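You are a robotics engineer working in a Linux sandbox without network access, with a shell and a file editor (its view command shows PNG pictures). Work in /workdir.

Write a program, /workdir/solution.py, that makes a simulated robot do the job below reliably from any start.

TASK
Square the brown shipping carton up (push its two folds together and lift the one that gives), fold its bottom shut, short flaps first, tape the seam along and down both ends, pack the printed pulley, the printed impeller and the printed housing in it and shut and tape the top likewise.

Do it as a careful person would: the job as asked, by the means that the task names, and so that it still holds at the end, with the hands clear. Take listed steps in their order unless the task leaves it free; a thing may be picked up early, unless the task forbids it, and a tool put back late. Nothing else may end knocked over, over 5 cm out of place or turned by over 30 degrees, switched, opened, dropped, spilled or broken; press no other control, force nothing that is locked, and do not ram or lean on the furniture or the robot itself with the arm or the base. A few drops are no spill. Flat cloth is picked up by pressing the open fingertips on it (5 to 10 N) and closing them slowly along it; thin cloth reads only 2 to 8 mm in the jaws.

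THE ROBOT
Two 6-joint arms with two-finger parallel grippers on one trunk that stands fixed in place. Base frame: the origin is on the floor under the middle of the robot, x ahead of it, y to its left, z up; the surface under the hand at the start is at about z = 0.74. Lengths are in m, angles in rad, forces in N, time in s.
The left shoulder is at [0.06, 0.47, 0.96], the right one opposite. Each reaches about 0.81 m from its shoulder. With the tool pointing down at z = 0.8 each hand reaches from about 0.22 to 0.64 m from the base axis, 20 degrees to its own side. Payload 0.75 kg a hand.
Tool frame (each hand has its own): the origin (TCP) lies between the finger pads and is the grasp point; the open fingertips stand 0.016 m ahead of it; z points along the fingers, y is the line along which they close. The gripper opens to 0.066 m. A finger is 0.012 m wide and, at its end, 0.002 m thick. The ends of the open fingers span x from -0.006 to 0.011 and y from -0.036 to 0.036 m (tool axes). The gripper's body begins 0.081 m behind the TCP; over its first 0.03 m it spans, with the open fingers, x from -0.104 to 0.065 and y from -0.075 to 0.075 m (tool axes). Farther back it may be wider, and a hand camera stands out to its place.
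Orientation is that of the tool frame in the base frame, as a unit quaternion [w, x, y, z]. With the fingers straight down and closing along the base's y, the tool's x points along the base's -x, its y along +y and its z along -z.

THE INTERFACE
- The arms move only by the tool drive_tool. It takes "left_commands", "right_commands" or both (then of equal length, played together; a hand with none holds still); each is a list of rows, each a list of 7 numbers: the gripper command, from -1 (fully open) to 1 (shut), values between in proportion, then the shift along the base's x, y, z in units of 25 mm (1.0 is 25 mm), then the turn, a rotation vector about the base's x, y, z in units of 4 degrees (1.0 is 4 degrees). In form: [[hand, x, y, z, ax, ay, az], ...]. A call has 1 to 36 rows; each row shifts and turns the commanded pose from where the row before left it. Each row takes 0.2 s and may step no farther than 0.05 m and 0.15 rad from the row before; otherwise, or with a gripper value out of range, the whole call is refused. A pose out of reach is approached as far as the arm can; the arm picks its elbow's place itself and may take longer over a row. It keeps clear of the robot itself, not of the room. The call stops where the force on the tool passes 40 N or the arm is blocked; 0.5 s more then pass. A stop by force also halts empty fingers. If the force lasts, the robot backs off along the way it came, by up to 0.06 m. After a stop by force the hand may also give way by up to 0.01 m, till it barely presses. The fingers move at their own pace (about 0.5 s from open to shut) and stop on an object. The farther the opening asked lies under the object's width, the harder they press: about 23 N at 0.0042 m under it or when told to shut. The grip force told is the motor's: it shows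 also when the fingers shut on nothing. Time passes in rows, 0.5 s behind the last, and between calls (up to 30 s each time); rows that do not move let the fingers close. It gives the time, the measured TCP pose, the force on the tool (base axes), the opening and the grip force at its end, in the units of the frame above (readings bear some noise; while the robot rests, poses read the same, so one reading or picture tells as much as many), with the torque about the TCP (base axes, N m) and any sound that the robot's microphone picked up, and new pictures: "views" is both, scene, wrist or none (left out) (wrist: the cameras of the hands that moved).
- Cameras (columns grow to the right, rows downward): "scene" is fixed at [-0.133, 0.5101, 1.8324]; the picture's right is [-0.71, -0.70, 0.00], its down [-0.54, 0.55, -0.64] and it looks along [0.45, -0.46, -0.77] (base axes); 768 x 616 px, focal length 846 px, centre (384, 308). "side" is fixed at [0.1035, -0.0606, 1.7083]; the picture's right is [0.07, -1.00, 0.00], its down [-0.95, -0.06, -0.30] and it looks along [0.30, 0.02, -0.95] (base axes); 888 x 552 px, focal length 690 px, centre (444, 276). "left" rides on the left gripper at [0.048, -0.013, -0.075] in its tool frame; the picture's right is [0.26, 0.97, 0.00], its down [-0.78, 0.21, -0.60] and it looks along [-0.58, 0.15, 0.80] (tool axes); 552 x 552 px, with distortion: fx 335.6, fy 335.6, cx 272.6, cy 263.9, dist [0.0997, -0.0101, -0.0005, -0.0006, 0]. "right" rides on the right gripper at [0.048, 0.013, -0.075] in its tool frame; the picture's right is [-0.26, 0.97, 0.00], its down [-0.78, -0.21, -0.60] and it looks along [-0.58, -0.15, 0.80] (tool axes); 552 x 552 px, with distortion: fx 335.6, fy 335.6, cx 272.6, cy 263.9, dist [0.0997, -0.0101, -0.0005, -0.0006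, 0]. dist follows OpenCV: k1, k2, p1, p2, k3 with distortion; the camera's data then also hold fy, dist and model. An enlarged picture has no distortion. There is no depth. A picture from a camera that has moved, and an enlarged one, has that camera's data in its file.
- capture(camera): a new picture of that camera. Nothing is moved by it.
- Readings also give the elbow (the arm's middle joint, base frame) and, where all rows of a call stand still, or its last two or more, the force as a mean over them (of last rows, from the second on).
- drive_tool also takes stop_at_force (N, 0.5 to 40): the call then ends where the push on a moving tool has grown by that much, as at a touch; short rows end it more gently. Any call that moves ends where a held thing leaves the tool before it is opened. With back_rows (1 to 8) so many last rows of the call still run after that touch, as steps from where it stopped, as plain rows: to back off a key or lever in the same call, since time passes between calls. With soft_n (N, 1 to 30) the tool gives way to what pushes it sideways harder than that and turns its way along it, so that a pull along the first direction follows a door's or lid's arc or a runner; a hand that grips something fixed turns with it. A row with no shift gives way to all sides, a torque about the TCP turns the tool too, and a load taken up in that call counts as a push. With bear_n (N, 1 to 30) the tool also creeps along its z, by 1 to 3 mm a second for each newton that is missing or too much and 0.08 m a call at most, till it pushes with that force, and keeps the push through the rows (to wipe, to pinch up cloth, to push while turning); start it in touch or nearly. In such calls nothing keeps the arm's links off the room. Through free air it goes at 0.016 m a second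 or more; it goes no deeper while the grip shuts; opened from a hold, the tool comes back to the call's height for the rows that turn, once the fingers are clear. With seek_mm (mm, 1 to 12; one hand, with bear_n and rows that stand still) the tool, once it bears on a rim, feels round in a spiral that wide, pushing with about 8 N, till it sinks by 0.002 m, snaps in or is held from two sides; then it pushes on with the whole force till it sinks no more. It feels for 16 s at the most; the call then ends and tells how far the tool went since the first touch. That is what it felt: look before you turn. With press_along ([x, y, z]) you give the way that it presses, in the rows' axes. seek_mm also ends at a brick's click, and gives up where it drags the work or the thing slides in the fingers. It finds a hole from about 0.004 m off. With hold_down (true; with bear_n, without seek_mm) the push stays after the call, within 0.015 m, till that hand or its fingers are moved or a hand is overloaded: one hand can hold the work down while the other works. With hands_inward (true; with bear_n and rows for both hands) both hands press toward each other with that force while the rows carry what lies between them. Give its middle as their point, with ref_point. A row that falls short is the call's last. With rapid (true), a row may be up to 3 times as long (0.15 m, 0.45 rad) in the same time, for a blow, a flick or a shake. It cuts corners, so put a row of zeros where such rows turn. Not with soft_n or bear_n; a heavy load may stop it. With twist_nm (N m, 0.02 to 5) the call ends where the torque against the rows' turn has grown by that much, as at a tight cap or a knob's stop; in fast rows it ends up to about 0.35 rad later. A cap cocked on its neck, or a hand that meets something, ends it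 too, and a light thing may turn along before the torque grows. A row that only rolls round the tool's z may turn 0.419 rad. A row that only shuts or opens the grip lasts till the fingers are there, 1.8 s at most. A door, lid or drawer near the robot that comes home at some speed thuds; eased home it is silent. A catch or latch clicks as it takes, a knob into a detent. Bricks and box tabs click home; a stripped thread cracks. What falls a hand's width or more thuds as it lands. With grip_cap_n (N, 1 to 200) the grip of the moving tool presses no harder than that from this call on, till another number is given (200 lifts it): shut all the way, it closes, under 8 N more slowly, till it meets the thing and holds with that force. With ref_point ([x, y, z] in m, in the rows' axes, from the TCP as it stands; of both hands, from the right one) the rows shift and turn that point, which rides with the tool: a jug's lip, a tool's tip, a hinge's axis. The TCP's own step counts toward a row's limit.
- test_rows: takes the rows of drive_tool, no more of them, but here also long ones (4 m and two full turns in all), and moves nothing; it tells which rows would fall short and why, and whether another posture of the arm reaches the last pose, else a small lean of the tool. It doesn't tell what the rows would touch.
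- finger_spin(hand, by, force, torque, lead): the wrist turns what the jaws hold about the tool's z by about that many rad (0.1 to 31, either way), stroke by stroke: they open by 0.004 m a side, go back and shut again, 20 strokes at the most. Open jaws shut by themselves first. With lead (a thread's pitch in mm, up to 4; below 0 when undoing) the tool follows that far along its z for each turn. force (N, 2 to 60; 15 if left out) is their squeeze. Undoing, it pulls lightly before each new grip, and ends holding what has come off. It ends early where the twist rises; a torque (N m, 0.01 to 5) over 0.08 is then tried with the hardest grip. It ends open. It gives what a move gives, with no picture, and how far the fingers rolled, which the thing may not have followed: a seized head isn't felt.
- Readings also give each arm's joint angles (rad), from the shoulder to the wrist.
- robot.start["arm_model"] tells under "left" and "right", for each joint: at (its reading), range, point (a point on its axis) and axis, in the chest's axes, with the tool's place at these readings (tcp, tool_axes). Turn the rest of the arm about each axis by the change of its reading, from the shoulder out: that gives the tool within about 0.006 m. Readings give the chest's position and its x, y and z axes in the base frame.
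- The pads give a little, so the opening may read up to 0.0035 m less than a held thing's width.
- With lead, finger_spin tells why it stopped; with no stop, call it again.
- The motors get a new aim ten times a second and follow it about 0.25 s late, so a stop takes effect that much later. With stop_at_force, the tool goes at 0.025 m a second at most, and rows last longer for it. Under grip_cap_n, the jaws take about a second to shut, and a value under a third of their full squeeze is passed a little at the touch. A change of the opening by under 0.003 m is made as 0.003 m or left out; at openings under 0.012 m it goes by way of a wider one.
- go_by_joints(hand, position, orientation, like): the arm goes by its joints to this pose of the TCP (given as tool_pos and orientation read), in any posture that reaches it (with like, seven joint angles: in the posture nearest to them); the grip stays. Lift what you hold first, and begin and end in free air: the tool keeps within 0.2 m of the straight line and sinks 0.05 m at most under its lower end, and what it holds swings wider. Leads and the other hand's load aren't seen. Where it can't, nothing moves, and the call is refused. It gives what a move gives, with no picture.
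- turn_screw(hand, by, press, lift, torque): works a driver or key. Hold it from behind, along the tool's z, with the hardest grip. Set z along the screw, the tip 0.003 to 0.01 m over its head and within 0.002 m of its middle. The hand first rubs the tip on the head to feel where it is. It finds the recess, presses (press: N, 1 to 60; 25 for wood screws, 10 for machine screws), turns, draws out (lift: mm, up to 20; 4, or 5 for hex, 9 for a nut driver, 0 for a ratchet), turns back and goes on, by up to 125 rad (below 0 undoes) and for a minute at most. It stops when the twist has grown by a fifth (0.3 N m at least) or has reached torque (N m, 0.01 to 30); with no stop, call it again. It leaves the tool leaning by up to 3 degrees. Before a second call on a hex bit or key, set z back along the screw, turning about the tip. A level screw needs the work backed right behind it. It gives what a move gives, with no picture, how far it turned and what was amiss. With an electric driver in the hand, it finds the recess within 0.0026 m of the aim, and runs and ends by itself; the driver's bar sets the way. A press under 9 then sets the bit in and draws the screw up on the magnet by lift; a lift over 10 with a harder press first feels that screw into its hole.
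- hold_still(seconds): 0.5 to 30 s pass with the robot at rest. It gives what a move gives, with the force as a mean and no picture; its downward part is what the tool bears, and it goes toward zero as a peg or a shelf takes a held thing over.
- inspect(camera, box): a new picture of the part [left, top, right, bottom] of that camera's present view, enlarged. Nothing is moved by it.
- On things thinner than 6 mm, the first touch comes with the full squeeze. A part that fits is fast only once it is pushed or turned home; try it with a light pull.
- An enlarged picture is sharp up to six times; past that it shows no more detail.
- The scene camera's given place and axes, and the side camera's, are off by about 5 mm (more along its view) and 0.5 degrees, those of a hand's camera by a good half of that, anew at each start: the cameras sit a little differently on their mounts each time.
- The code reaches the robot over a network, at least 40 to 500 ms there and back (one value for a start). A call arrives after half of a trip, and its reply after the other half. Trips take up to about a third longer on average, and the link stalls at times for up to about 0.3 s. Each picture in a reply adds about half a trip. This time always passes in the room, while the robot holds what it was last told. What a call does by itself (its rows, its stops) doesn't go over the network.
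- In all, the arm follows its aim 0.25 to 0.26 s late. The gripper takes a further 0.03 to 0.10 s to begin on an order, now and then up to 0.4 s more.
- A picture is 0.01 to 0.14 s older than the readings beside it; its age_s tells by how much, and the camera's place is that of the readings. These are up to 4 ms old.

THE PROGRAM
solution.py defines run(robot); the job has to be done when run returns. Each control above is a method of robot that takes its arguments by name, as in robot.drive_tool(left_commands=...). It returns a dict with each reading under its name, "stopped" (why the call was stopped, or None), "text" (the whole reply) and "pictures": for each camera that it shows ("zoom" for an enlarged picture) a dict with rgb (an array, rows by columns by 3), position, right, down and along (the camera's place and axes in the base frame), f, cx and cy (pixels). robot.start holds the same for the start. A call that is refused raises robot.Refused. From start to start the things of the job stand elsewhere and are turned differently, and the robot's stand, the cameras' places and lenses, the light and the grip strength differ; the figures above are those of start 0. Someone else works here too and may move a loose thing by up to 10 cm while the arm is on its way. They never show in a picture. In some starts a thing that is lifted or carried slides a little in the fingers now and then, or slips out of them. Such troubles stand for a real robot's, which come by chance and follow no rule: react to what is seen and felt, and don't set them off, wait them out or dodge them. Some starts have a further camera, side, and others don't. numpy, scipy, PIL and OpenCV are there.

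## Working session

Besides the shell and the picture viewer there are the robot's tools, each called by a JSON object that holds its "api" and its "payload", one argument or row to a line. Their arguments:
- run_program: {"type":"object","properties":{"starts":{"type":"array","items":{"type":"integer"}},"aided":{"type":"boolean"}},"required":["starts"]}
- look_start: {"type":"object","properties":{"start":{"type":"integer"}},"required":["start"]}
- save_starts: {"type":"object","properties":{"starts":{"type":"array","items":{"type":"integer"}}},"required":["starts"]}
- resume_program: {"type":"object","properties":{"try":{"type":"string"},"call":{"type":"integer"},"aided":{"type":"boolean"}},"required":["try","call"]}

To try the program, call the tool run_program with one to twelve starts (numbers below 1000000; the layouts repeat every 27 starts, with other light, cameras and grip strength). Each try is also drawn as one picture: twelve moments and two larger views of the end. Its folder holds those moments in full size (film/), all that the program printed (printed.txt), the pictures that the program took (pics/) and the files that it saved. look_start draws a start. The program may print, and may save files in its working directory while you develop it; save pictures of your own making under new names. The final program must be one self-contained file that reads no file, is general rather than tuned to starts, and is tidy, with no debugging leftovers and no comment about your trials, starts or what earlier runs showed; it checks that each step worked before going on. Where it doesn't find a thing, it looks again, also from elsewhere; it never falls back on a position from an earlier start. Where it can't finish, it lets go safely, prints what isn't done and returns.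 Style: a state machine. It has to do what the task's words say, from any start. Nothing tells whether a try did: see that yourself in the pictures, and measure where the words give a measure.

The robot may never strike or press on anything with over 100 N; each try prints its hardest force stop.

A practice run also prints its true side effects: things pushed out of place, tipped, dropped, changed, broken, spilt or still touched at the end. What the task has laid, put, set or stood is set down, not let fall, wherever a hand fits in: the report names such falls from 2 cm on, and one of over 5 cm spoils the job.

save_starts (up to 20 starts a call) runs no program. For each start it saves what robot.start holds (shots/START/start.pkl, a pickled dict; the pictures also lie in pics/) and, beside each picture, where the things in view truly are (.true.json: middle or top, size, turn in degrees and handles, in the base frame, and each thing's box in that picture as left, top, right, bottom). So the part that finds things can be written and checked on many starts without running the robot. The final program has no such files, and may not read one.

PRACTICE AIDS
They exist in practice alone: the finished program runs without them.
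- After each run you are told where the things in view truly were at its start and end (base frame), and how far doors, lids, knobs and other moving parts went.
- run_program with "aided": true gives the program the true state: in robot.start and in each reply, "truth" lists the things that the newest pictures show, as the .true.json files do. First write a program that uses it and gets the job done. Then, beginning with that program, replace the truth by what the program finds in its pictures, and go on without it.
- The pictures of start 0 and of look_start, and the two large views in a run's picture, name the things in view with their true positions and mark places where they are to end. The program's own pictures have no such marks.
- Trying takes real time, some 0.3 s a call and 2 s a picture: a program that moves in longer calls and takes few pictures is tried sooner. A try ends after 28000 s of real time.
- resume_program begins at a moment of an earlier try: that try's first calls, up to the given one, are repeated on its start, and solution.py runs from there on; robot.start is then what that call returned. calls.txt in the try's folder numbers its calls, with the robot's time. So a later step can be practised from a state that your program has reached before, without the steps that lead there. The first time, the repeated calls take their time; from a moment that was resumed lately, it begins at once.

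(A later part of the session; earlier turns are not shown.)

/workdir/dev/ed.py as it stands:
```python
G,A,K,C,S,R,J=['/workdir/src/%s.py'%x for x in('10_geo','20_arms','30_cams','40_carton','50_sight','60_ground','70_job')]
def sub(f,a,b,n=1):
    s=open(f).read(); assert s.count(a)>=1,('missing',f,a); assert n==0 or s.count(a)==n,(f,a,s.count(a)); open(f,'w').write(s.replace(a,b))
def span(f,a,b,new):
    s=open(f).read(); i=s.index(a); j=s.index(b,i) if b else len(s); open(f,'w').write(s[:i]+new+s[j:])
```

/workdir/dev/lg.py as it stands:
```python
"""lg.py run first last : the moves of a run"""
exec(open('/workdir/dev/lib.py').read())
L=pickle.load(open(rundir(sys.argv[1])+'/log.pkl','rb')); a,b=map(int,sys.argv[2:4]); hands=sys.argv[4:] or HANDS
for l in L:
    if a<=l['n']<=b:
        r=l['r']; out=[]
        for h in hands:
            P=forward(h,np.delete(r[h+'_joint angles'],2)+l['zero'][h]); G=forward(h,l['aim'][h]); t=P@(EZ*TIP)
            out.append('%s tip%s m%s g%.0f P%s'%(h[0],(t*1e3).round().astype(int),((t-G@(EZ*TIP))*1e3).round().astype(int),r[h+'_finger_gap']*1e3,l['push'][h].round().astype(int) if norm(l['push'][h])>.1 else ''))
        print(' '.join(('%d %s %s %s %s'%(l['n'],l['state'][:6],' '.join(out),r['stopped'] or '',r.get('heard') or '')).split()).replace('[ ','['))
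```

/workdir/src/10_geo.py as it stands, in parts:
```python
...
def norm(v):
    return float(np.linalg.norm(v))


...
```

{"api": "run_program", "payload": {
  "starts": [123,125,130,117,114,121],
  "aided": true
}}

```text
start 123: the program ran to its end; ended at 826 s after 412 calls; force stops 2, the hardest at 41 N; side effects: none; picture: runs/050_start123/film.png
truly, at the start (base frame, m): brown shipping carton middle [0.37, -0.095, 0.742], turned -90.0 degrees; printed pulley middle [0.282, 0.121, 0.755], turned -2.0 degrees; brown shipping carton inside top [0.325, -0.095, 0.818], turned -90.0 degrees; printed impeller middle [0.585, 0.117, 0.754], turned 124.0 degrees; printed housing middle [0.429, 0.256, 0.757], turned -140.0 degrees; brown shipping carton back wall middle [0.37, -0.245, 0.751], turned to 178.0 degrees (shut 90.0, open 0.0); brown shipping carton right wall middle [0.37, -0.28, 0.744], turned to 2.0 degrees (shut 90.0, open 0.0); brown shipping carton back bottom flap middle [0.281, -0.245, 0.751], turned to 0.0 degrees (shut 90.0, open 0.0); brown shipping carton back top flap middle [0.459, -0.245, 0.751], turned to 0.0 degrees (shut 90.0, open 0.0); brown shipping carton right bottom flap middle [0.285, -0.28, 0.744], turned to -0.0 degrees (shut 90.0, open 0.0); brown shipping carton right top flap middle [0.455, -0.28, 0.744], turned to -0.0 degrees (shut 90.0, open 0.0); brown shipping carton left wall middle [0.37, -0.06, 0.748], turned to 2.0 degrees (shut 90.0, open 0.0); brown shipping carton front bottom flap middle [0.281, -0.095, 0.742], turned to 0.0 degrees (shut 90.0, open 0.0); brown shipping carton front top flap middle [0.459, -0.095, 0.742], turned to 0.0 degrees (shut 90.0, open 0.0); brown shipping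 carton left bottom flap middle [0.285, -0.06, 0.748], turned to 0.0 degrees (shut 90.0, open 0.0); brown shipping carton left top flap middle [0.455, -0.06, 0.748], turned to 0.0 degrees (shut 90.0, open 0.0)
truly, at the end (base frame, m): brown shipping carton middle [0.311, 0.08, 0.866], turned -159.0 degrees; printed pulley middle [0.249, 0.347, 0.755], turned 43.0 degrees; brown shipping carton inside top [0.339, 0.008, 0.911], turned -159.0 degrees; printed impeller middle [0.312, 0.437, 0.754], turned 64.0 degrees; printed housing middle [0.343, 0.345, 0.757], turned -74.0 degrees; brown shipping carton back bottom flap middle [0.361, -0.067, 0.955], turned to -1.7 degrees (shut 90.0, open 0.0); brown shipping carton right bottom flap middle [0.268, -0.021, 0.912], turned to 92.2 degrees (shut 90.0, open 0.0); brown shipping carton front bottom flap middle [0.317, 0.064, 0.952], turned to 25.6 degrees (shut 90.0, open 0.0); brown shipping carton back wall middle [0.36, -0.066, 0.866], turned to 92.6 degrees (shut 90.0, open 0.0); brown shipping carton left bottom flap middle [0.404, 0.035, 0.912], turned to 91.2 degrees (shut 90.0, open 0.0); brown shipping carton right wall middle [0.231, -0.033, 0.866], turned to 87.4 degrees (shut 90.0, open 0.0); brown shipping carton left wall middle [0.44, 0.047, 0.866], turned to 87.4 degrees (shut 90.0, open 0.0); brown shipping carton back top flap middle [0.36, -0.065, 0.778], turned to 1.3 degrees (shut 90.0, open 0.0); brown shipping carton right top flap middle [0.231, -0.033, 0.782], turned to 0.0 degrees (shut 90.0, open 0.0); brown shipping carton front top flap middle [0.312, 0.079, 0.778], turned to 1.3 degrees (shut 90.0, open 0.0); brown shipping carton left top flap middle [0.44, 0.047, 0.782], turned to 0.0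 degrees (shut 90.0, open 0.0)
truly, parts that move: brown shipping carton back wall turns from 90 (shut) to 0 (open) degrees: 178 at the start, 45 to 178 on the way, 92.6 at the end; brown shipping carton right wall turns from 90 (shut) to 0 (open) degrees: 2 at the start, 2 to 91.3 on the way, 87.4 at the end; brown shipping carton back bottom flap turns from 90 (shut) to 0 (open) degrees: 0 at the start, -11.4 to 23 on the way, -1.7 at the end; brown shipping carton back top flap turns from 90 (shut) to 0 (open) degrees: 0 at the start, -0.9 to 10.1 on the way, 1.3 at the end; brown shipping carton right bottom flap turns from 90 (shut) to 0 (open) degrees: -0 at the start, -0 to 172 on the way, 92.2 at the end; brown shipping carton right top flap turns from 90 (shut) to 0 (open) degrees: -0 at the start, -0 to 0.1 on the way, 0 at the end; brown shipping carton left wall turns from 90 (shut) to 0 (open) degrees: 2 at the start, 2 to 135 on the way, 87.4 at the end; brown shipping carton front bottom flap turns from 90 (shut) to 0 (open) degrees: 0 at the start, -0.7 to 48.1 on the way, 25.6 at the end
END choose #412 t=826 troubles 6

start 125: the program ran to its end; ended at 638 s after 411 calls; force stops 0; side effects: none; picture: runs/050_start125/film.png
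truly, at the start (base frame, m): printed pulley middle [0.459, 0.127, 0.755], turned 14.0 degrees; brown shipping carton inside top [0.454, -0.108, 0.818], turned -100.0 degrees; printed impeller middle [0.482, 0.286, 0.754], turned -114.0 degrees; printed housing middle [0.59, 0.142, 0.757], turned -130.0 degrees; brown shipping carton front bottom flap middle [0.41, -0.1, 0.742], turned to 0.0 degrees (shut 90.0, open 0.0); brown shipping carton left bottom flap middle [0.42, -0.066, 0.748], turned to 0.0 degrees (shut 90.0, open 0.0); brown shipping carton back bottom flap middle [0.385, -0.248, 0.751], turned to 0.0 degrees (shut 90.0, open 0.0); brown shipping carton right bottom flap middle [0.383, -0.283, 0.744], turned to -0.0 degrees (shut 90.0, open 0.0); brown shipping carton left wall middle [0.503, -0.081, 0.748], turned to 2.0 degrees (shut 90.0, open 0.0); brown shipping carton back wall middle [0.472, -0.263, 0.751], turned to 178.0 degrees (shut 90.0, open 0.0); brown shipping carton right wall middle [0.466, -0.298, 0.744], turned to 2.0 degrees (shut 90.0, open 0.0)
truly, at the end (base frame, m): brown shipping carton middle [0.409, 0.033, 0.866], turned -169.0 degrees; printed pulley middle [0.338, 0.43, 0.755], turned 28.0 degrees; brown shipping carton inside top [0.424, -0.042, 0.911], turned -169.0 degrees; printed impeller middle [0.356, 0.34, 0.754], turned -129.0 degrees; printed housing middle [0.44, 0.362, 0.757], turned 79.0 degrees; brown shipping carton right bottom flap middle [0.349, -0.059, 0.913], turned to 90.3 degrees (shut 90.0, open 0.0); brown shipping carton right wall middle [0.311, -0.064, 0.866], turned to 87.5 degrees (shut 90.0, open 0.0); brown shipping carton front bottom flap middle [0.417, -0.004, 0.917], turned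 to 90.3 degrees (shut 90.0, open 0.0); brown shipping carton back bottom flap middle [0.425, -0.081, 0.917], turned to 90.2 degrees (shut 90.0, open 0.0); brown shipping carton right top flap middle [0.311, -0.064, 0.782], turned to 0.0 degrees (shut 90.0, open 0.0); brown shipping carton back wall middle [0.433, -0.119, 0.866], turned to 92.5 degrees (shut 90.0, open 0.0); brown shipping carton left bottom flap middle [0.493, -0.027, 0.913], turned to 90.1 degrees (shut 90.0, open 0.0); brown shipping carton front top flap middle [0.41, 0.033, 0.778], turned to 0.8 degrees (shut 90.0, open 0.0); brown shipping carton left wall middle [0.531, -0.022, 0.866], turned to 87.5 degrees (shut 90.0, open 0.0); brown shipping carton back top flap middle [0.433, -0.118, 0.778], turned to 0.7 degrees (shut 90.0, open 0.0); brown shipping carton left top flap middle [0.531, -0.022, 0.782], turned to 0.0 degrees (shut 90.0, open 0.0)
truly, parts that move: brown shipping carton front bottom flap turns from 90 (shut) to 0 (open) degrees: 0 at the start, -1.8 to 90.4 on the way, 90.3 at the end; brown shipping carton left bottom flap turns from 90 (shut) to 0 (open) degrees: 0 at the start, 0 to 171.2 on the way, 90.1 at the end; brown shipping carton back bottom flap turns from 90 (shut) to 0 (open) degrees: 0 at the start, 0 to 90.3 on the way, 90.2 at the end; brown shipping carton right bottom flap turns from 90 (shut) to 0 (open) degrees: -0 at the start, -0 to 171.7 on the way, 90.3 at the end; brown shipping carton left wall turns from 90 (shut) to 0 (open) degrees: 2 at the start, 2 to 135 on the way, 87.5 at the end; brown shipping carton back wall turns from 90 (shut) to 0 (open) degrees: 178 at the start, 45 to 178 on the way, 92.5 at the end; brown shipping carton right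 wall turns from 90 (shut) to 0 (open) degrees: 2 at the start, 2 to 90.2 on the way, 87.5 at the end; brown shipping carton left top flap turns from 90 (shut) to 0 (open) degrees: 0 at the start, 0 to 0 on the way, 0 at the end
END choose #411 t=638 troubles 6

start 130: the simulator could not run this start; take another

start 117: the program ran to its end; ended at 559 s after 366 calls; force stops 2, the hardest at 40 N; side effects: none; picture: runs/050_start117/film.png
truly, at the start (base frame, m): brown shipping carton middle [0.351, -0.098, 0.742], turned -66.0 degrees; printed pulley middle [0.345, 0.164, 0.755], turned 134.0 degrees; brown shipping carton inside top [0.31, -0.117, 0.818], turned -66.0 degrees; printed impeller middle [0.436, 0.129, 0.754], turned -96.0 degrees; printed housing middle [0.55, 0.179, 0.757], turned 20.0 degrees; brown shipping carton left bottom flap middle [0.259, -0.101, 0.748], turned to 0.0 degrees (shut 90.0, open 0.0); brown shipping carton front bottom flap middle [0.27, -0.135, 0.742], turned to 0.0 degrees (shut 90.0, open 0.0); brown shipping carton left wall middle [0.336, -0.066, 0.748], turned to 2.0 degrees (shut 90.0, open 0.0); brown shipping carton back bottom flap middle [0.331, -0.271, 0.751], turned to 0.0 degrees (shut 90.0, open 0.0); brown shipping carton back wall middle [0.412, -0.235, 0.751], turned to 178.0 degrees (shut 90.0, open 0.0); brown shipping carton left top flap middle [0.414, -0.031, 0.748], turned to 0.0 degrees (shut 90.0, open 0.0); brown shipping carton front top flap middle [0.432, -0.062, 0.742], turned to 0.0 degrees (shut 90.0, open 0.0); brown shipping carton back top flap middle [0.493, -0.199, 0.751], turned to 0.0 degrees (shut 90.0, open 0.0); red scrap tray middle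 [0.49, 0.38, 0.754], turned -90.0 degrees; blue tape gun middle [0.413, -0.465, 0.769], turned 25.0 degrees
truly, at the end (base frame, m): brown shipping carton middle [0.403, 0.027, 0.742], turned -91.0 degrees; printed pulley middle [0.263, 0.343, 0.755], turned 164.0 degrees; brown shipping carton inside top [0.359, 0.027, 0.818], turned -91.0 degrees; printed impeller middle [0.315, 0.44, 0.754], turned -37.0 degrees; printed housing middle [0.35, 0.345, 0.757], turned -75.0 degrees; brown shipping carton left wall middle [0.404, 0.065, 0.765], turned to 14.8 degrees (shut 90.0, open 0.0); brown shipping carton left bottom flap middle [0.319, 0.066, 0.765], turned to 0.2 degrees (shut 90.0, open 0.0); brown shipping carton left top flap middle [0.489, 0.063, 0.765], turned to -0.4 degrees (shut 90.0, open 0.0); brown shipping carton front bottom flap middle [0.315, 0.028, 0.742], turned to 0.7 degrees (shut 90.0, open 0.0); brown shipping carton front top flap middle [0.492, 0.025, 0.743], turned to 1.2 degrees (shut 90.0, open 0.0); brown shipping carton back wall middle [0.401, -0.118, 0.784], turned to 165.2 degrees (shut 90.0, open 0.0); brown shipping carton back bottom flap middle [0.312, -0.117, 0.784], turned to 0.2 degrees (shut 90.0, open 0.0); brown shipping carton right bottom flap middle [0.315, -0.155, 0.761], turned to 0.4 degrees (shut 90.0, open 0.0); brown shipping carton back top flap middle [0.49, -0.12, 0.784], turned to 0.1 degrees (shut 90.0, open 0.0); red scrap tray middle [0.49, 0.38, 0.754], turned -90.0 degrees; blue tape gun middle [0.413, -0.465, 0.769], turned 25.0 degrees
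truly, parts that move: brown shipping carton left bottom flap turns from 90 (shut) to 0 (open) degrees: 0 at the start, 0 to 0.3 on the way, 0.2 at the end; brown shipping carton front bottom flap turns from 90 (shut) to 0 (open) degrees: 0 at the start, 0 to 0.9 on the way, 0.7 at the end; brown shipping carton left wall turns from 90 (shut) to 0 (open) degrees: 2 at the start, 2 to 86 on the way, 14.8 at the end; brown shipping carton back bottom flap turns from 90 (shut) to 0 (open) degrees: 0 at the start, 0 to 0.2 on the way, 0.2 at the end; brown shipping carton back wall turns from 90 (shut) to 0 (open) degrees: 178 at the start, 94 to 178 on the way, 165.2 at the end; brown shipping carton left top flap turns from 90 (shut) to 0 (open) degrees: 0 at the start, -0.4 to 0 on the way, -0.4 at the end; brown shipping carton front top flap turns from 90 (shut) to 0 (open) degrees: 0 at the start, 0 to 2.1 on the way, 1.2 at the end; brown shipping carton back top flap turns from 90 (shut) to 0 (open) degrees: 0 at the start, 0 to 0.1 on the way, 0.1 at the end
END choose #366 t=559 troubles 6

start 114: the program ran to its end; ended at 383 s after 256 calls; force stops 6, the hardest at 49 N; side effects: none; picture: runs/050_start114/film.png
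truly, at the start (base frame, m): brown shipping carton middle [0.341, -0.196, 0.742], turned -88.0 degrees; printed pulley middle [0.315, 0.016, 0.755], turned -24.0 degrees; brown shipping carton inside top [0.296, -0.198, 0.818], turned -88.0 degrees; printed impeller middle [0.503, 0.063, 0.754], turned 159.0 degrees; printed housing middle [0.609, -0.134, 0.757], turned -112.0 degrees; brown shipping carton back wall middle [0.345, -0.346, 0.751], turned to 178.0 degrees (shut 90.0, open 0.0); brown shipping carton back top flap middle [0.434, -0.343, 0.751], turned to 0.0 degrees (shut 90.0, open 0.0); brown shipping carton back bottom flap middle [0.256, -0.349, 0.751], turned to 0.0 degrees (shut 90.0, open 0.0); brown shipping carton front top flap middle [0.429, -0.194, 0.742], turned to 0.0 degrees (shut 90.0, open 0.0); brown shipping carton left wall middle [0.339, -0.161, 0.748], turned to 2.0 degrees (shut 90.0, open 0.0); brown shipping carton left top flap middle [0.424, -0.159, 0.748], turned to 0.0 degrees (shut 90.0, open 0.0); brown shipping carton front bottom flap middle [0.252, -0.199, 0.742], turned to 0.0 degrees (shut 90.0, open 0.0); brown shipping carton left bottom flap middle [0.255, -0.164, 0.748], turned to 0.0 degrees (shut 90.0, open 0.0); blue tape gun middle [0.577, -0.667, 0.769], turned 8.0 degrees
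truly, at the end (base frame, m): brown shipping carton middle [0.352, -0.185, 0.742], turned -85.0 degrees; printed pulley middle [0.427, 0.365, 0.755], turned 36.0 degrees; brown shipping carton inside top [0.308, -0.189, 0.818], turned -85.0 degrees; printed impeller middle [0.34, 0.344, 0.754], turned 114.0 degrees; printed housing middle [0.356, 0.435, 0.757], turned -75.0 degrees; brown shipping carton left wall middle [0.349, -0.15, 0.748], turned to 2.0 degrees (shut 90.0, open 0.0); brown shipping carton back wall middle [0.365, -0.335, 0.751], turned to 178.0 degrees (shut 90.0, open 0.0); brown shipping carton left bottom flap middle [0.264, -0.158, 0.748], turned to 0.0 degrees (shut 90.0, open 0.0); brown shipping carton left top flap middle [0.434, -0.143, 0.748], turned to 0.0 degrees (shut 90.0, open 0.0); brown shipping carton back bottom flap middle [0.276, -0.342, 0.751], turned to 0.0 degrees (shut 90.0, open 0.0); brown shipping carton back top flap middle [0.453, -0.327, 0.751], turned to 0.0 degrees (shut 90.0, open 0.0); brown shipping carton front bottom flap middle [0.263, -0.193, 0.742], turned to 0.1 degrees (shut 90.0, open 0.0); brown shipping carton front top flap middle [0.44, -0.178, 0.742], turned to 0.1 degrees (shut 90.0, open 0.0); blue tape gun middle [0.577, -0.667, 0.769], turned 8.0 degrees
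truly, parts that move: brown shipping carton back wall turns from 90 (shut) to 0 (open) degrees: 178 at the start, 178 to 178 on the way, 178 at the end; brown shipping carton back top flap turns from 90 (shut) to 0 (open) degrees: 0 at the start, 0 to 0 on the way, 0 at the end; brown shipping carton back bottom flap turns from 90 (shut) to 0 (open) degrees: 0 at the start, 0 to 0 on the way, 0 at the end; brown shipping carton front top flap turns from 90 (shut) to 0 (open) degrees: 0 at the start, 0 to 0.1 on the way, 0.1 at the end; brown shipping carton left wall turns from 90 (shut) to 0 (open) degrees: 2 at the start, 2 to 2 on the way, 2 at the end; brown shipping carton left top flap turns from 90 (shut) to 0 (open) degrees: 0 at the start, 0 to 0 on the way, 0 at the end; brown shipping carton front bottom flap turns from 90 (shut) to 0 (open) degrees: 0 at the start, 0 to 0.1 on the way, 0.1 at the end; brown shipping carton left bottom flap turns from 90 (shut) to 0 (open) degrees: 0 at the start, 0 to 0 on the way, 0 at the end
END choose #256 t=383 troubles 6

start 121: the simulator could not run this start; take another
```

```bash
cd /workdir; ls runs | tail -7; cat > dev/v.sh <<'E'
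#!/bin/bash
# v.sh run [from-line-regex] : compact log
f=$(ls -d /workdir/runs/$1* | tail -1)/log.txt
sed -n "/${2:-.}/,\$p" $f | grep -v "err \[ *-\?[0-9]\. *-\?[0-9]\.\] \(False\|-\?[0-9]\) *[0-9]* *$" | sed 's/array//g; s/  */ /g; s/, /,/g' | cut -c1-${3:-150}
E
chmod +x dev/v.sh; dev/v.sh 050_start123; dev/v.sh 050_start114 '>lay'
```

```text
049_start15
050_start114
050_start117
050_start121
050_start123
050_start125
050_start130
>calibrate #0 t=0
>survey #11 t=38
 gun #43 (([ 423.,-488.]),6.9) | true ([0.424,-0.485,0.769],8.0,0)
 flat #43 front(372,-174) y89 sq2 | true front(370,-170) y90 sq2 d7 
 find #48 front(372,-174) y89 sq3 | true front(370,-170) y90 sq2 d7 
>clear #48 t=90
 find #110 front(372,-174) y89 sq3 | true front(370,-170) y90 sq2 d7 
>lay #110 t=190
lay: stopped in row 3 (right hand): the force on the tool passed its limit at 41 N (the readings are from after the stop); the commanded pose is now t
 find #132 front(373,-172) y91 sq3 | true front(371,-167) y92 sq2 d8 
>lay #132 t=231
lay: stopped in row 4 (right hand): the force on the tool passed its limit at 40 N (the readings are from after the stop); the commanded pose is now t
 find #154 front(374,-165) y94 sq2 | true front(372,-161) y95 sq2 d7 
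>lay #154 t=272
 find #168 front(397,-97) y93 sq3 | true front(394,-92) y94 sq2 d8 
>square_up #168 t=300
 find #195 front(393,-34) y92 sq82 | true front(390,-29) y92 sq82 d9 
>roll #195 t=357
 find #214 BOT(392,1) y90 sq90 f[0,0,0,0] | true BOT(389,6) y91 sq90 f[0,0,0,0] d8 
>fold_short #214 t=398
 find #231 BOT(392,1) y91 sq88 f[0,90,0,91] | true BOT(388,7) y91 sq88 f[0,92,0,93] d8 
>turn #231 t=438
 find #245 BOT(366,-43) y0 sq88 f[-2,90,0,88] | true BOT(363,-38) y1 sq87 f[-1,92,0,92] d9 
>fold_long #245 t=471
 fit #263 BOT(328,25) y22 sq92 f[2,90,-9,90] | true BOT(328,22) y26 sq89 f[38,92,-5,97] d55 MISSEEN
fold_long: the long flaps are not held shut
 find #278 BOT(333,9) y25 sq88 f[24,94,0,90] | true BOT(330,14) y26 sq87 f[25,92,0,94] d8 
>turn #278 t=536
 find #292 BOT(365,-46) y0 sq88 f[23,93,2,90] | true BOT(361,-40) y1 sq87 f[25,92,0,92] d9 
>fold_long #292 t=570
 fit #310 BOT(339,14) y16 sq90 f[3,90,-10,90] | true BOT(337,20) y17 sq89 f[34,91,-10,92] d36 MISSEEN
fold_long: the long flaps are not held shut
 find #325 BOT(346,-5) y15 sq88 f[23,93,-1,90] | true BOT(342,1) y16 sq87 f[25,91,-2,92] d8 
>turn #325 t=636
 find #339 BOT(363,-47) y-0 sq88 f[23,93,0,90] | true BOT(360,-41) y1 sq87 f[25,91,0,92] d9 
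>fold_long #339 t=669
 fit #355 BOT(337,17) y15 sq90 f[4,90,-14,90] | true BOT(335,19) y16 sq89 f[34,91,-10,92] d38 MISSEEN
fold_long: the long flaps are not held shut
 find #370 BOT(342,-6) y15 sq87 f[24,92,-2,89] | true BOT(339,-1) y15 sq87 f[24,91,-2,92] d8 
>turn #370 t=732
 find #384 BOT(365,-46) y1 sq87 f[22,92,-1,89] | true BOT(363,-40) y1 sq87 f[24,91,-1,92] d8 
>fold_long #384 t=766
 fit #402 BOT(341,19) y15 sq89 f[5,90,-15,90] | true BOT(339,21) y16 sq89 f[35,91,-11,92] d37 MISSEEN
fold_long: the long flaps are not held shut
HALT
END #412 t=826 cpu=143
>lay #132 t=195
lay: stopped in row 2 (right hand): the force on the tool passed its limit at 40 N (the readings are from after the stop); the commanded pose is now t
 find #153 front(339,-260) y87 sq28 | true front(347,-267) y92 sq2 d73 MISSEEN
>lay #153 t=224
lay: stopped in row 3 (right hand): the force on the tool passed its limit at 49 N (the readings are from after the stop); the commanded pose is now t
 find #175 front(331,-238) y80 sq37 | true front(354,-261) y91 sq2 d120 MISSEEN
>lay #175 t=256
 follow #178 front(358,-269) y90 sq2 | true front(354,-261) y91 sq2 d12 
lay: stopped in row 3 (right hand): the force on the tool passed its limit at 47 N (the readings are from after the stop); the commanded pose is now t
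 find #197 None | true front(356,-261) y92 sq2 d0 MISSEEN
>lay #197 t=290
 follow #200 front(359,-269) y91 sq2 | true front(356,-261) y92 sq2 d12 
lay: stopped in row 4 (right hand): the force on the tool passed its limit at 40 N (the readings are from after the stop); the commanded pose is now t
 find #218 front(344,-253) y88 sq34 | true front(357,-261) y93 sq2 d90 MISSEEN
>lay #218 t=321
 follow #221 front(360,-269) y92 sq2 | true front(357,-261) y93 sq2 d13 
lay: stopped in row 3 (right hand): the force on the tool passed its limit at 48 N (the readings are from after the stop); the commanded pose is now t
 find #240 front(334,-236) y83 sq42 | true front(357,-260) y94 sq2 d127 MISSEEN
>lay #240 t=353
 follow #243 front(361,-268) y93 sq2 | true front(357,-260) y94 sq2 d13 
lay: stopped in row 4 (right hand): the force on the tool passed its limit at 40 N (the readings are from after the stop); the commanded pose is now t
HALT
END #256 t=383 cpu=93
```

```bash
cd /workdir; python dev/lg.py 050_start123 111 120 | cut -c1-150; python dev/lg.py 050_start123 155 164 | cut -c1-150;  python dev/lg.py 050_start123 246 262 | cut -c1-150; dev/v.sh 050_start125 '>lay' 130; dev/v.sh 050_start117 '>lay' 130; cat runs/050_start130/log.txt | tail -3; ls runs/050_start130 | head
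```

```text
111 lay l tip[374 -63 809] m[1 1 -1] g66 P r tip[370 -285 808] m[0 0 -2] g66 P
114 lay l tip[375 -66 768] m[2 -1 3] g66 P r tip[367 -285 762] m[-4 0 -3] g66 P
115 lay l tip[375 -67 758] m[2 -3 8] g66 P r tip[370 -285 755] m[-1 0 5] g66 P
116 lay l tip[375 -68 757] m[2 -3 7] g66 P[0 0 -8] r tip[370 -285 755] m[0 0 5] g66 P[0 0 -8]
117 lay l tip[374 -67 759] m[-21 -81 9] g66 P[0 0 -8] r tip[372 -283 756] m[-23 -76 6] g66 P[0 0 -8] stopped in row 3 (right hand): the force on the t
118 lay l tip[375 -70 762] m[2 -3 4] g66 P r tip[372 -283 756] m[0 0 0] g66 P
119 lay l tip[376 -71 763] m[2 -3 4] g66 P r tip[372 -283 756] m[0 0 0] g66 P
120 lay l tip[376 -56 791] m[2 -7 8] g66 P r tip[372 -283 756] m[0 0 0] g66 P
155 lay l tip[367 -55 808] m[0 0 -2] g66 P r tip[381 -274 807] m[-2 1 -3] g66 P
158 lay l tip[368 -55 765] m[1 0 0] g66 P r tip[379 -276 762] m[-3 -1 -3] g66 P
159 lay l tip[370 -60 759] m[3 -5 9] g66 P r tip[382 -275 755] m[0 -1 5] g66 P
160 lay l tip[370 -60 757] m[3 -5 7] g66 P[0 0 -8] r tip[383 -275 755] m[1 0 5] g66 P[0 0 -8]
161 lay l tip[385 1 758] m[-10 -13 8] g66 P[0 0 -8] r tip[406 -216 755] m[11 -10 5] g66 P[0 0 -8]
162 lay l tip[386 4 758] m[-9 -9 8] g66 P r tip[408 -213 756] m[13 -7 6] g66 P
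163 lay l tip[395 14 816] m[0 0 -4] g66 P r tip[395 -204 820] m[0 3 0] g66 P
164 choose l tip[352 215 1052] m[0 -1 0] g66 P r tip[152 -94 1012] m[-1 0 2] g66 P
246 fold_l l tip[345 73 1099] m[1 1 2] g66 P r tip[354 -172 1077] m[-1 2 -3] g66 P
249 fold_l l tip[345 73 1017] m[0 0 0] g66 P r tip[355 -174 997] m[0 1 -3] g66 P
250 fold_l l tip[345 36 988] m[1 1 0] g36 P r tip[356 -138 969] m[1 -1 -1] g0 P
251 fold_l l tip[346 34 988] m[1 -1 0] g36 P r tip[356 -136 970] m[1 1 0] g0 P
252 fold_l l tip[344 35 986] m[-1 -1 -2] g36 P r tip[356 -136 970] m[1 1 0] g0 P
253 fold_l l tip[341 34 988] m[-3 -1 0] g36 P r tip[356 -136 970] m[1 1 0] g0 P
254 fold_l l tip[346 22 990] m[1 0 2] g36 P r tip[355 -124 969] m[1 0 -1] g0 P
255 fold_l l tip[337 -14 978] m[-6 -3 -1] g37 P[0 -6 -3] r tip[357 -92 971] m[2 -2 -4] g0 P[0 6 -3]
256 fold_l l tip[331 -42 933] m[-9 -2 -11] g36 P[0 -2 -7] r tip[351 -64 911] m[-4 -4 -14] g0 P[0 0 -7]
257 fold_l l tip[335 -43 918] m[-5 1 -5] g36 P[0 0 -7] r tip[350 -64 910] m[-4 -4 -15] g0 P[0 0 -7]
258 fold_l l tip[331 -41 908] m[-9 3 -15] g35 P[0 0 -16] r tip[351 -61 915] m[-3 -1 -10] g0 P
259 fold_l l tip[331 -42 908] m[-9 3 -15] g35 P[0 0 -16] r tip[357 -140 985] m[2 0 0] g0 P
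260 fold_l l tip[331 -42 908] m[-9 3 -15] g35 P[0 0 -16] r tip[324 -302 1099] m[-1 -1 2] g66 P
>lay #138 t=203
 find #152 front(406,-60) y75 sq2 | true front(408,-62) y75 sq2 d5 
>lay #152 t=225
 find #166 front(397,-56) y88 sq3 | true front(399,-59) y88 sq2 d6 
>square_up #166 t=247
 find #193 front(402,4) y87 sq80 | true front(404,1) y86 sq79 d5 
>roll #193 t=292
 find #212 BOT(394,-0) y90 sq90 f[-34,-1,-2,2] | true BOT(397,-1) y89 sq90 f[1,0,0,0] d48 MISSEEN
>fold_short #212 t=324
 find #230 BOT(396,0) y90 sq88 f[0,88,-1,90] | true BOT(398,-2) y89 sq88 f[1,90,0,91] d5 
>turn #230 t=358
 find #244 BOT(367,-41) y0 sq87 f[-4,88,2,88] | true BOT(370,-42) y-0 sq87 f[-1,90,0,91] d5 
>fold_long #244 t=388
 fit #261 BOT(364,-37) y2 sq90 f[93,90,90,90] | true BOT(369,-39) y2 sq87 f[90,90,90,91] d10 
>take_gun #261 t=419
 gun #265 (([ 498.,-453.]),4.6) | true ([0.492,-0.454,0.769],5.0,0)
 gun #270 (([ 495.,-454.]),4.6) | true ([0.492,-0.454,0.769],5.0,0)
 hold #281 dip 51.5 [-60. -18.5 19.7]
>tape_far_wall #282 t=460
>tape_seam #298 t=482
>tape_near_wall #318 t=512
>cut #325 t=523
cut: the tape does not part
>return_gun #341 t=543
 gun #351 (([ 504.,-449.]),10.4) | true ([0.499,-0.451,0.769],10.0,0)
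 find #356 BOT(418,-41) y11 sq88 f[80,90,82,90] | true BOT(421,-43) y11 sq88 f[90,90,90,90] d15 
>turn #356 t=574
turn: no flap is within reach
 find #371 BOT(419,-41) y12 sq88 f[79,90,80,90] | true BOT(421,-43) y11 sq88 f[90,90,90,90] d16 
>turn #371 t=591
turn: no flap is within reach
 find #386 BOT(419,-41) y12 sq88 f[79,90,81,90] | true BOT(421,-43) y11 sq88 f[90,90,90,90] d16 
>turn #386 t=607
turn: no flap is within reach
 find #401 BOT(419,-41) y12 sq88 f[78,90,80,90] | true BOT(421,-43) y11 sq88 f[90,90,90,90] d16 
>turn #401 t=623
turn: no flap is within reach
HALT
END #411 t=638 cpu=51
>lay #113 t=180
 find #127 front(398,-68) y91 sq2 | true front(400,-68) y91 sq2 d2 
>square_up #127 t=201
square_up: stopped in row 4 (right hand): the force on the tool passed its limit at 40 N (the readings are from after the stop); t
 find #153 front(397,-75) y91 sq2 | true front(398,-74) y91 sq2 d2 
>square_up #153 t=240
square_up: the right fold did not come up
 find #181 front(398,-30) y91 sq2 | true front(399,-29) y91 sq2 d2 
>lay #181 t=281
 find #195 front(396,-56) y88 sq2 | true front(397,-55) y88 sq2 d2 
>square_up #195 t=300
 find #222 front(404,3) y87 sq8 | true front(405,4) y87 sq8 d2 
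>lay #222 t=345
 find #236 front(397,-58) y87 sq4 | true front(397,-58) y86 sq4 d1 
>square_up #236 t=364
square_up: the right fold did not come up
 find #264 front(405,-11) y86 sq4 | true front(406,-10) y86 sq3 d2 
>lay #264 t=406
 find #278 front(397,-58) y87 sq4 | true front(398,-57) y88 sq3 d2 
>square_up #278 t=425
square_up: stopped in row 2 (right hand): the force on the tool passed its limit at 40 N (the readings are from after the stop); t
 find #302 front(397,-66) y89 sq6 | true front(397,-66) y89 sq5 d2 
>square_up #302 t=461
square_up: the right fold did not come up
 find #330 front(400,-23) y93 sq4 | true front(402,-22) y93 sq3 d3 
>lay #330 t=502
 find #344 front(398,-56) y89 sq4 | true front(398,-55) y89 sq3 d3 
>square_up #344 t=521
square_up: the right fold did not come up
HALT
END #366 t=559 cpu=32
    flat #43 front(301,-297) y94 sq2 | true front(302,-295) y95 sq2 d5 
    pulley #43 [468. -27.] err [ 0. -2.] False  
    impeller #43 [294.  80.] err [-0. -1.] False  
cflat_043.pkl
ck_011_survey.pkl
gun_043.pkl
log.txt
pics
pimpeller_043.pkl
ppulley_043.pkl
printed.txt
solution.py
```

```bash
cd /workdir
for r in "128 142" "154 170" "196 219"; do python dev/lg.py 050_start117 $r | cut -c5-150 | sed 's/square//; s/tip//g; s/ P$//; s/ P r/ r/'; echo; done
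```

```text
 l [394 134 819] m[0 2 -3] g66 r [403 -272 821] m[0 1 -2] g66
 l [392 134 817] m[-2 2 -4] g0 r [403 -273 821] m[-1 1 -3] g66
 l [393 132 751] m[0 0 -3] g0 r [404 -272 754] m[0 1 -2] g66
 l [394 132 751] m[0 0 -3] g0 r [404 -272 754] m[0 1 -1] g66
 l [392 132 753] m[-2 0 0] g0 r [404 -272 754] m[0 1 -1] g66
 l [392 132 753] m[-1 0 0] g0 r [404 -272 754] m[0 1 -1] g66
 l [395 131 744] m[1 -1 3] g0 r [405 -273 744] m[1 0 1] g66
 l [395 123 740] m[1 3 -2] g0 P[0 0 -3] r [406 -273 744] m[3 -12 1] g65 P[0 0 -3]
 l [386 111 741] m[-8 -9 0] g0 P[0 -16 -4] r [406 -258 745] m[2 3 1] g66 P[0 16 -6] stopped in row 4 (right hand): the force on the to
 l [387 110 742] m[1 -1 1] g0 r [406 -259 745] m[0 -1 0] g66
 l [387 110 743] m[2 -1 2] g15 r [406 -259 745] m[0 -1 0] g66
 l [388 128 768] m[2 -3 5] g15 r [406 -259 745] m[0 -1 0] g66
 l [392 127 923] m[6 -4 10] g15 r [406 -259 745] m[0 -1 0] g66

 l [396 125 820] m[3 -1 -1] g66 r [400 -279 821] m[-1 1 -2] g66
 l [397 124 819] m[3 -1 -2] g0 r [399 -279 821] m[-2 0 -3] g66
 l [394 125 751] m[0 0 -2] g0 r [401 -280 754] m[0 -1 -2] g66
 l [392 124 751] m[-1 -1 -3] g0 r [404 -279 755] m[3 1 0] g66
 l [391 125 751] m[-3 0 -2] g0 r [400 -279 755] m[-2 1 0] g66
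 l [395 125 755] m[1 -1 1] g0 r [399 -279 755] m[-3 1 0] g66
 l [397 125 746] m[4 0 4] g0 r [402 -280 745] m[0 0 1] g66
 l [396 117 741] m[3 3 0] g0 P[0 0 -3] r [403 -280 744] m[1 -12 1] g65 P[0 0 -3]
 l [369 80 750] m[-25 -33 8] g0 P[0 -18 -4] r [384 -230 746] m[-18 38 2] g66 P[0 18 -6]
 l [368 79 750] m[-25 -34 8] g0 P[0 -18 -4] r [383 -226 783] m[-19 37 8] g66 P[0 18 -2]
 l [382 92 748] m[-12 -22 7] g0 P[0 -9 -4] r [390 -218 830] m[-10 22 4] g66 P[0 9 -2]
 l [390 102 746] m[-3 -11 5] g0 r [391 -218 831] m[-10 22 5] g66 P[0 9 -2]
 l [391 100 751] m[-3 -14 10] g14 r [392 -218 831] m[-9 22 6] g66 P[0 9 -2]
 l [382 111 771] m[0 -1 2] g15 r [392 -218 832] m[-8 22 6] g66 P[0 9 -2]
 l [383 111 919] m[0 -2 0] g15 r [392 -218 832] m[-8 22 6] g66 P[0 9 -2]

 l [404 144 820] m[2 0 -1] g66 r [388 -259 822] m[-2 1 -2] g66
 l [405 143 819] m[3 -1 -2] g0 r [387 -260 821] m[-3 1 -3] g66
 l [403 144 752] m[1 -1 -1] g0 r [389 -260 754] m[-1 1 -2] g66
 l [399 145 751] m[-3 1 -3] g0 r [389 -260 754] m[-1 0 -2] g66
 l [400 145 751] m[-2 0 -2] g0 r [391 -260 756] m[1 1 1] g66
 l [403 143 755] m[1 -2 2] g0 r [390 -261 756] m[0 0 0] g66
 l [405 142 745] m[3 -3 3] g0 r [391 -261 744] m[1 -1 1] g66
 l [403 134 740] m[2 2 -1] g0 P[0 0 -3] r [393 -261 744] m[3 -12 1] g66 P[0 0 -3]
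 l [399 123 743] m[-3 -10 2] g0 P[-1 -20 -4] r [394 -245 745] m[4 4 1] g66 P[1 20 -6]
 l [399 123 744] m[-3 -10 3] g0 P[-1 -20 -4] r [389 -240 779] m[-1 4 3] g66 P[1 20 -2]
 l [399 123 743] m[-3 -9 2] g0 P[0 -9 -4] r [391 -216 830] m[0 5 4] g66 P[0 9 -2]
 l [399 124 742] m[-3 -8 1] g0 P[0 -6 -4] r [395 -117 892] m[1 4 4] g66 P[0 5 -3]
 l [401 120 801] m[-1 -6 6] g0 P[0 -6 3] r [395 -109 893] m[1 7 5] g66 P[0 6 -3]
 l [414 112 855] m[13 9 4] g0 P[0 -7 1] r [395 -114 892] m[0 2 3] g66 P[0 7 -1]
 l [385 31 917] m[-14 -14 0] g0 P[0 -8 -1] r [383 -99 892] m[-11 16 5] g66 P[0 8 1]
 l [396 100 844] m[-5 -6 0] g0 P[0 -4 1] r [391 -109 889] m[-3 7 0] g66 P[0 4 -1]
 l [402 128 752] m[0 -4 3] g0 P[0 -1 1] r [396 -116 888] m[2 0 -1] g66 P[0 1 -1]
 l [403 128 750] m[1 -4 1] g0 r [396 -115 889] m[2 1 0] g66
 l [401 164 769] m[-2 1 -2] g0 r [393 -145 917] m[0 1 -2] g66
 l [404 193 871] m[0 0 0] g0 r [390 -174 1021] m[-2 2 2] g66
choose l [353 254 1011] m[1 1 1] g66 r [351 -250 1010] m[-1 2 0] g66
```

```bash
cd /workdir; f() { python dev/lg.py $1 $2 $3 | grep "P\[" | cut -c5-150 | sed 's/square//; s/tip//g; s/ g[0-9]*//g; s/ P$//; s/ P r/ r/'; echo; }; f 050_start123 169 192; f 050_start125 167 190; f 048_start0 128 150 | head -7;  f 048_start3 128 150 | head -7
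```

```text
 l [388 97 739] m[2 6 -2] P[0 0 -3] r [414 -303 746] m[5 -13 3] P[0 0 -3]
 l [381 85 741] m[-5 -7 0] P[1 -16 -4] r [413 -286 746] m[4 4 3] P[-1 16 -6]
 l [381 84 742] m[-5 -7 0] P[1 -16 -4] r [409 -280 781] m[1 4 5] P[-1 16 -2]
 l [380 84 742] m[-5 -7 1] P[1 -9 -4] r [409 -256 832] m[2 6 6] P[-1 9 -2]
 l [380 85 739] m[-5 -6 -2] P[0 -6 -4] r [402 -157 893] m[1 6 5] P[0 5 -3]
 l [379 75 800] m[-8 -10 5] P[0 -6 3] r [398 -148 893] m[-3 9 5] P[0 6 -3]
 l [379 52 855] m[-8 -10 4] P[0 -7 1] r [395 -145 893] m[-5 11 5] P[0 7 -1]
 l [388 3 913] m[-3 -1 -4] P[0 -8 -1] r [403 -154 891] m[2 2 3] P[0 8 1]
 l [381 59 844] m[-7 -6 -1] P[0 -4 1] r [399 -149 891] m[-2 7 3] P[0 4 -1]
 l [385 90 750] m[-1 -1 1] P[0 -1 1] r [402 -157 888] m[1 0 -1] P[0 1 -1]

 l [408 142 740] m[5 10 -1] P[0 0 -3] r [397 -254 745] m[6 -6 1] P[0 0 -3]
 l [402 130 740] m[-1 -3 -1] P[0 -16 -4] r [392 -242 745] m[1 7 1] P[0 16 -6]
 l [402 129 740] m[0 -3 -1] P[0 -16 -4] r [390 -237 780] m[-2 7 4] P[0 16 -2]
 l [402 129 740] m[-1 -3 -1] P[0 -9 -4] r [393 -213 831] m[1 8 5] P[0 9 -2]
 l [402 128 740] m[-1 -4 -1] P[0 -6 -4] r [394 -115 893] m[-1 7 5] P[0 5 -3]
 l [396 117 797] m[-6 -8 2] P[0 -6 3] r [392 -109 892] m[-3 7 4] P[0 6 -3]
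 l [395 94 854] m[-7 -9 2] P[0 -7 1] r [390 -107 891] m[-5 9 3] P[0 7 -1]
 l [403 48 912] m[3 3 -5] P[0 -8 -1] r [395 -112 890] m[0 3 2] P[0 8 1]
 l [395 101 844] m[-7 -6 0] P[0 -4 1] r [392 -108 891] m[-3 8 3] P[0 4 -1]
 l [406 131 750] m[3 -1 1] P[0 -1 1] r [396 -114 889] m[1 3 0] P[0 1 -1]

 l [397 125 741] m[3 5 0] P[0 0 -3] r [412 -264 744] m[0 -4 1] P[0 0 -3]
 l [397 119 741] m[3 -2 0] P[1 -16 -4] r [408 -254 744] m[-3 6 1] P[-1 16 -6]
 l [398 118 742] m[4 -2 0] P[1 -16 -4] r [409 -249 780] m[-2 6 5] P[-1 16 -2]
 l [396 118 741] m[2 -3 0] P[0 -9 -4] r [409 -225 831] m[-1 7 6] P[0 9 -2]
 l [395 117 741] m[1 -4 0] P[0 -6 -4] r [405 -128 892] m[-1 5 4] P[0 5 -3]
 l [390 104 799] m[-5 -10 4] P[0 -6 3] r [401 -119 893] m[-4 9 4] P[0 6 -3]
 l [390 81 853] m[-6 -10 2] P[0 -7 1] r [400 -117 893] m[-6 10 4] P[0 7 -1]
 l [394 87 740] m[0 2 -1] P[0 0 -3] r [410 -308 746] m[5 -11 2] P[0 0 -3]
 l [391 78 743] m[-3 -6 1] P[0 -16 -4] r [408 -294 746] m[3 2 2] P[0 16 -6]
 l [390 78 742] m[-3 -6 1] P[0 -16 -4] r [404 -290 777] m[0 2 2] P[0 16 -2]
 l [390 79 742] m[-3 -6 1] P[0 -9 -4] r [405 -266 830] m[1 3 4] P[0 9 -2]
 l [390 79 740] m[-4 -5 -1] P[0 -6 -4] r [404 -165 892] m[3 4 4] P[0 5 -3]
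 l [384 66 798] m[-9 -11 3] P[0 -6 3] r [397 -156 892] m[-4 8 3] P[0 6 -3]
 l [387 44 854] m[-8 -10 2] P[0 -7 1] r [395 -153 892] m[-6 11 4] P[0 7 -1]
```

```bash
cd /workdir; python - <<'E'
s=open('dev/lg.py').read()
s=s.replace("'%s tip%s m%s g%.0f P%s'%(h[0],","'%s%s m%s g%.0f %s'%(h[0],").replace("l['push'][h].round().astype(int) if norm(l['push'][h])>.1 else ''","'P%s F%s'%(l['push'][h].round().astype(int),np.round(r[h+'_ft_force']).astype(int)) if norm(l['push'][h])>.1 or os.environ.get('F') else ''").replace("l['state'][:6]","l['state'][:2]").replace("r['stopped'] or ''","(r['stopped'] or '')[:30]")
open('dev/lg.py','w').write(s)
E
F=1 python dev/lg.py 050_start117 137 139; F=1 python dev/lg.py 050_start117 205 209;  F=1 python dev/lg.py 050_start123 114 117;  F=1 python dev/lg.py 050_start114 133 141; python dev/lg.py 050_start125 281 336 right
```

```text
137 sq l[395 123 740] m[1 3 -2] g0 P[0 0 -3] F[-6 5 5] r[406 -273 744] m[3 -12 1] g65 P[0 0 -3] F[-14 -14 18]
138 sq l[386 111 741] m[-8 -9 0] g0 P[0 -16 -4] F[-2 1 -1] r[406 -258 745] m[2 3 1] g66 P[0 16 -6] F[2 1 0] stopped in row 4 (right hand):
139 sq l[387 110 742] m[1 -1 1] g0 P[0 0 0] F[1 1 -4] r[406 -259 745] m[0 -1 0] g66 P[0 0 0] F[1 0 0]
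205 sq l[403 134 740] m[2 2 -1] g0 P[0 0 -3] F[-8 3 5] r[393 -261 744] m[3 -12 1] g66 P[0 0 -3] F[-12 -13 16]
206 sq l[399 123 743] m[-3 -10 2] g0 P[-1 -20 -4] F[-7 24 7] r[394 -245 745] m[4 4 1] g66 P[1 20 -6] F[-4 -24 7]
207 sq l[399 123 744] m[-3 -10 3] g0 P[-1 -20 -4] F[-5 25 8] r[389 -240 779] m[-1 4 3] g66 P[1 20 -2] F[-2 -22 -4]
208 sq l[399 123 743] m[-3 -9 2] g0 P[0 -9 -4] F[-5 11 4] r[391 -216 830] m[0 5 4] g66 P[0 9 -2] F[-2 -9 -4]
209 sq l[399 124 742] m[-3 -8 1] g0 P[0 -6 -4] F[-4 6 3] r[395 -117 892] m[1 4 4] g66 P[0 5 -3] F[-5 -8 6]
114 la l[375 -66 768] m[2 -1 3] g66 P[0 0 0] F[2 -1 3] r[367 -285 762] m[-4 0 -3] g66 P[0 0 0] F[1 1 4]
115 la l[375 -67 758] m[2 -3 8] g66 P[0 0 0] F[-8 12 11] r[370 -285 755] m[-1 0 5] g66 P[0 0 0] F[-13 -11 28]
116 la l[375 -68 757] m[2 -3 7] g66 P[0 0 -8] F[-7 10 15] r[370 -285 755] m[0 0 5] g66 P[0 0 -8] F[-16 -6 32]
117 la l[374 -67 759] m[-21 -81 9] g66 P[0 0 -8] F[-7 10 3] r[372 -283 756] m[-23 -76 6] g66 P[0 0 -8] F[2 1 0] stopped in row 3 (right hand):
133 la l[264 470 1073] m[0 0 2] g66 P[0 0 0] F[4 0 4] r[342 -272 807] m[0 -1 -3] g66 P[0 0 0] F[2 1 3]
136 la l[263 471 1073] m[-2 1 1] g66 P[0 0 0] F[4 0 4] r[342 -272 762] m[-1 -1 -3] g66 P[0 0 0] F[2 1 3]
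137 la l[263 471 1073] m[-2 1 1] g66 P[0 0 0] F[4 1 4] r[345 -270 759] m[2 1 9] g65 P[0 0 0] F[-17 -11 34]
138 la l[263 471 1073] m[-2 1 1] g66 P[0 0 0] F[0 0 -1] r[346 -269 760] m[3 2 10] g66 P[0 0 -10] F[2 -1 3] stopped in row 2 (right hand):
139 la l[263 471 1073] m[-2 1 1] g66 P[0 0 0] F[-1 0 -1] r[346 -269 760] m[0 0 0] g66 P[0 0 0] F[0 -1 1]
140 la l[263 471 1073] m[-2 1 1] g66 P[0 0 0] F[-1 0 -1] r[346 -269 760] m[0 0 0] g66 P[0 0 0] F[0 0 0]
141 la l[255 471 1106] m[0 1 4] g66 P[0 0 0] F[-1 0 -5] r[345 -269 760] m[0 0 0] g66 P[0 0 0] F[-1 0 1]
282 ta r[467 -14 1088] m[2 -1 -1] g22
283 ta r[482 -13 1046] m[0 0 0] g22
284 ta r[470 -16 1041] m[6 -3 -6] g22 P[-5 0 0] F[21 7 -3]
285 ta r[467 -17 1045] m[6 -5 -5] g23 P[-5 0 1] F[16 3 -8]
286 ta r[462 -13 1061] m[5 -2 -2] g23 P[-5 0 1] F[10 0 -11]
287 ta r[456 -14 1073] m[3 1 -1] g23 P[-5 0 1] F[9 1 -10]
288 ta r[449 -14 1085] m[0 3 1] g23 P[-5 0 1] F[10 2 -11] rip
289 ta r[447 -16 1097] m[-1 4 1] g24 P[-5 0 1] F[12 4 -7]
290 ta r[467 -19 1095] m[0 1 -1] g22
291 ta r[482 -14 1045] m[0 -1 -1] g22 snap
292 ta r[468 -14 1044] m[4 -1 -3] g23 P[-6 0 0] F[17 5 -5]
293 ta r[463 -16 1046] m[5 -2 -3] g23 P[-6 0 1] F[22 8 -2]
294 ta r[458 -19 1056] m[6 -3 -6] g23 P[-6 0 1] F[14 2 -10]
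295 ta r[451 -13 1075] m[2 2 -1] g23 P[-6 0 1] F[11 0 -10]
296 ta r[447 -14 1086] m[-2 4 0] g23 P[-6 0 1] F[9 1 -11] rip
297 ta r[445 -16 1098] m[-3 6 1] g24 P[-6 0 1] F[10 1 -11] rip
298 ta r[443 -12 1133] m[1 2 -1] g22 P[0 0 2] F[2 0 -9]
299 ta r[437 -14 1137] m[-1 1 -1] g22
300 ta r[444 -14 1123] m[0 1 -3] g22 P[0 0 -7] F[-2 -1 2] rip
301 ta r[442 -13 1123] m[0 1 -1] g22 P[-1 0 -7] F[9 6 8] rip
302 ta r[433 -13 1124] m[-4 2 -1] g22 P[-1 0 -7] F[-8 -5 -1]
303 ta r[429 -13 1123] m[-3 3 -1] g22 P[-1 0 -7] F[-8 -6 -2] rip
304 ta r[428 -14 1124] m[-3 2 -1] g22 P[-1 0 -7] F[-7 -5 -1]
305 ta r[428 -13 1125] m[-3 2 0] g22 P[-1 0 -7] F[-2 -3 3]
306 ta r[428 -13 1124] m[-3 3 0] g22 P[-1 0 -7] F[-2 -1 3]
307 ta r[428 -13 1124] m[-3 3 0] g22 P[-1 0 -7] F[-3 -1 2]
308 ta r[428 -13 1124] m[-3 3 0] g22 P[-1 0 -7] F[-2 -2 2]
309 ta r[409 -14 1124] m[-3 2 0] g22 P[-1 0 -7] F[11 7 8] rip
310 ta r[391 -16 1125] m[-2 1 1] g22 P[-1 0 -7] F[8 6 7] rip
311 ta r[370 -16 1124] m[-2 2 0] g22 P[-1 0 -7] F[9 5 7] rip
312 ta r[348 -17 1125] m[-3 2 1] g22 P[-1 0 -7] F[8 6 6] rip
313 ta r[328 -19 1125] m[-4 1 0] g22 P[-1 0 -7] F[7 5 6] rip
314 ta r[309 -18 1124] m[-3 1 0] g22 P[-1 0 -7] F[7 6 6] rip
315 ta r[287 -20 1125] m[-5 0 1] g22 P[-1 0 -7] F[6 6 6] rip
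316 ta r[269 -20 1124] m[-4 0 -1] g22 P[-1 0 -7] F[6 5 5] rip
317 ta r[266 -18 1125] m[0 2 0] g22
318 ta r[152 -22 1123] m[0 3 -1] g22
319 ta r[80 -25 1040] m[1 2 0] g22
320 ta r[97 -25 1041] m[2 2 2] g22 P[5 0 0] F[-6 5 -9] rip
321 ta r[104 -27 1034] m[3 1 2] g23 P[5 0 -1] F[-6 0 1] rip
322 ta r[107 -25 1020] m[0 2 0] g23 P[5 0 -1] F[-8 0 1] rip
323 ta r[110 -26 1011] m[0 1 0] g23 P[5 0 -1] F[-7 0 1]
324 ta r[112 -25 999] m[0 1 -1] g24 P[5 0 -1] F[-5 0 1]
325 ta r[112 -26 990] m[0 0 0] g24 P[5 0 -1] F[-7 1 0]
326 cu r[128 -23 1004] m[-2 1 -2] g24 P[4 0 -2] F[-5 1 -12]
327 cu r[137 -21 1019] m[-3 4 2] g24 P[4 0 -2] F[-6 1 -9]
328 cu r[148 -20 1030] m[-4 4 2] g24 P[4 0 -2] F[-7 0 -8]
329 cu r[159 -19 1041] m[-5 4 5] g24 P[4 0 -2] F[-7 2 -5]
330 cu r[174 -18 1052] m[-5 5 7] g24 P[4 0 -2] F[-6 1 -4]
331 cu r[186 -16 1060] m[-6 6 8] g24 P[4 0 -2] F[-10 -5 0]
332 cu r[200 -16 1065] m[-7 6 8] g24 P[4 0 -2] F[-12 -4 0]
333 cu r[203 -17 1064] m[-4 5 6] g24
334 cu r[195 -39 1079] m[1 1 -3] g23 snap
335 cu r[195 -39 1080] m[1 1 -2] g23
336 cu r[195 -39 1079] m[0 1 -3] g23
```

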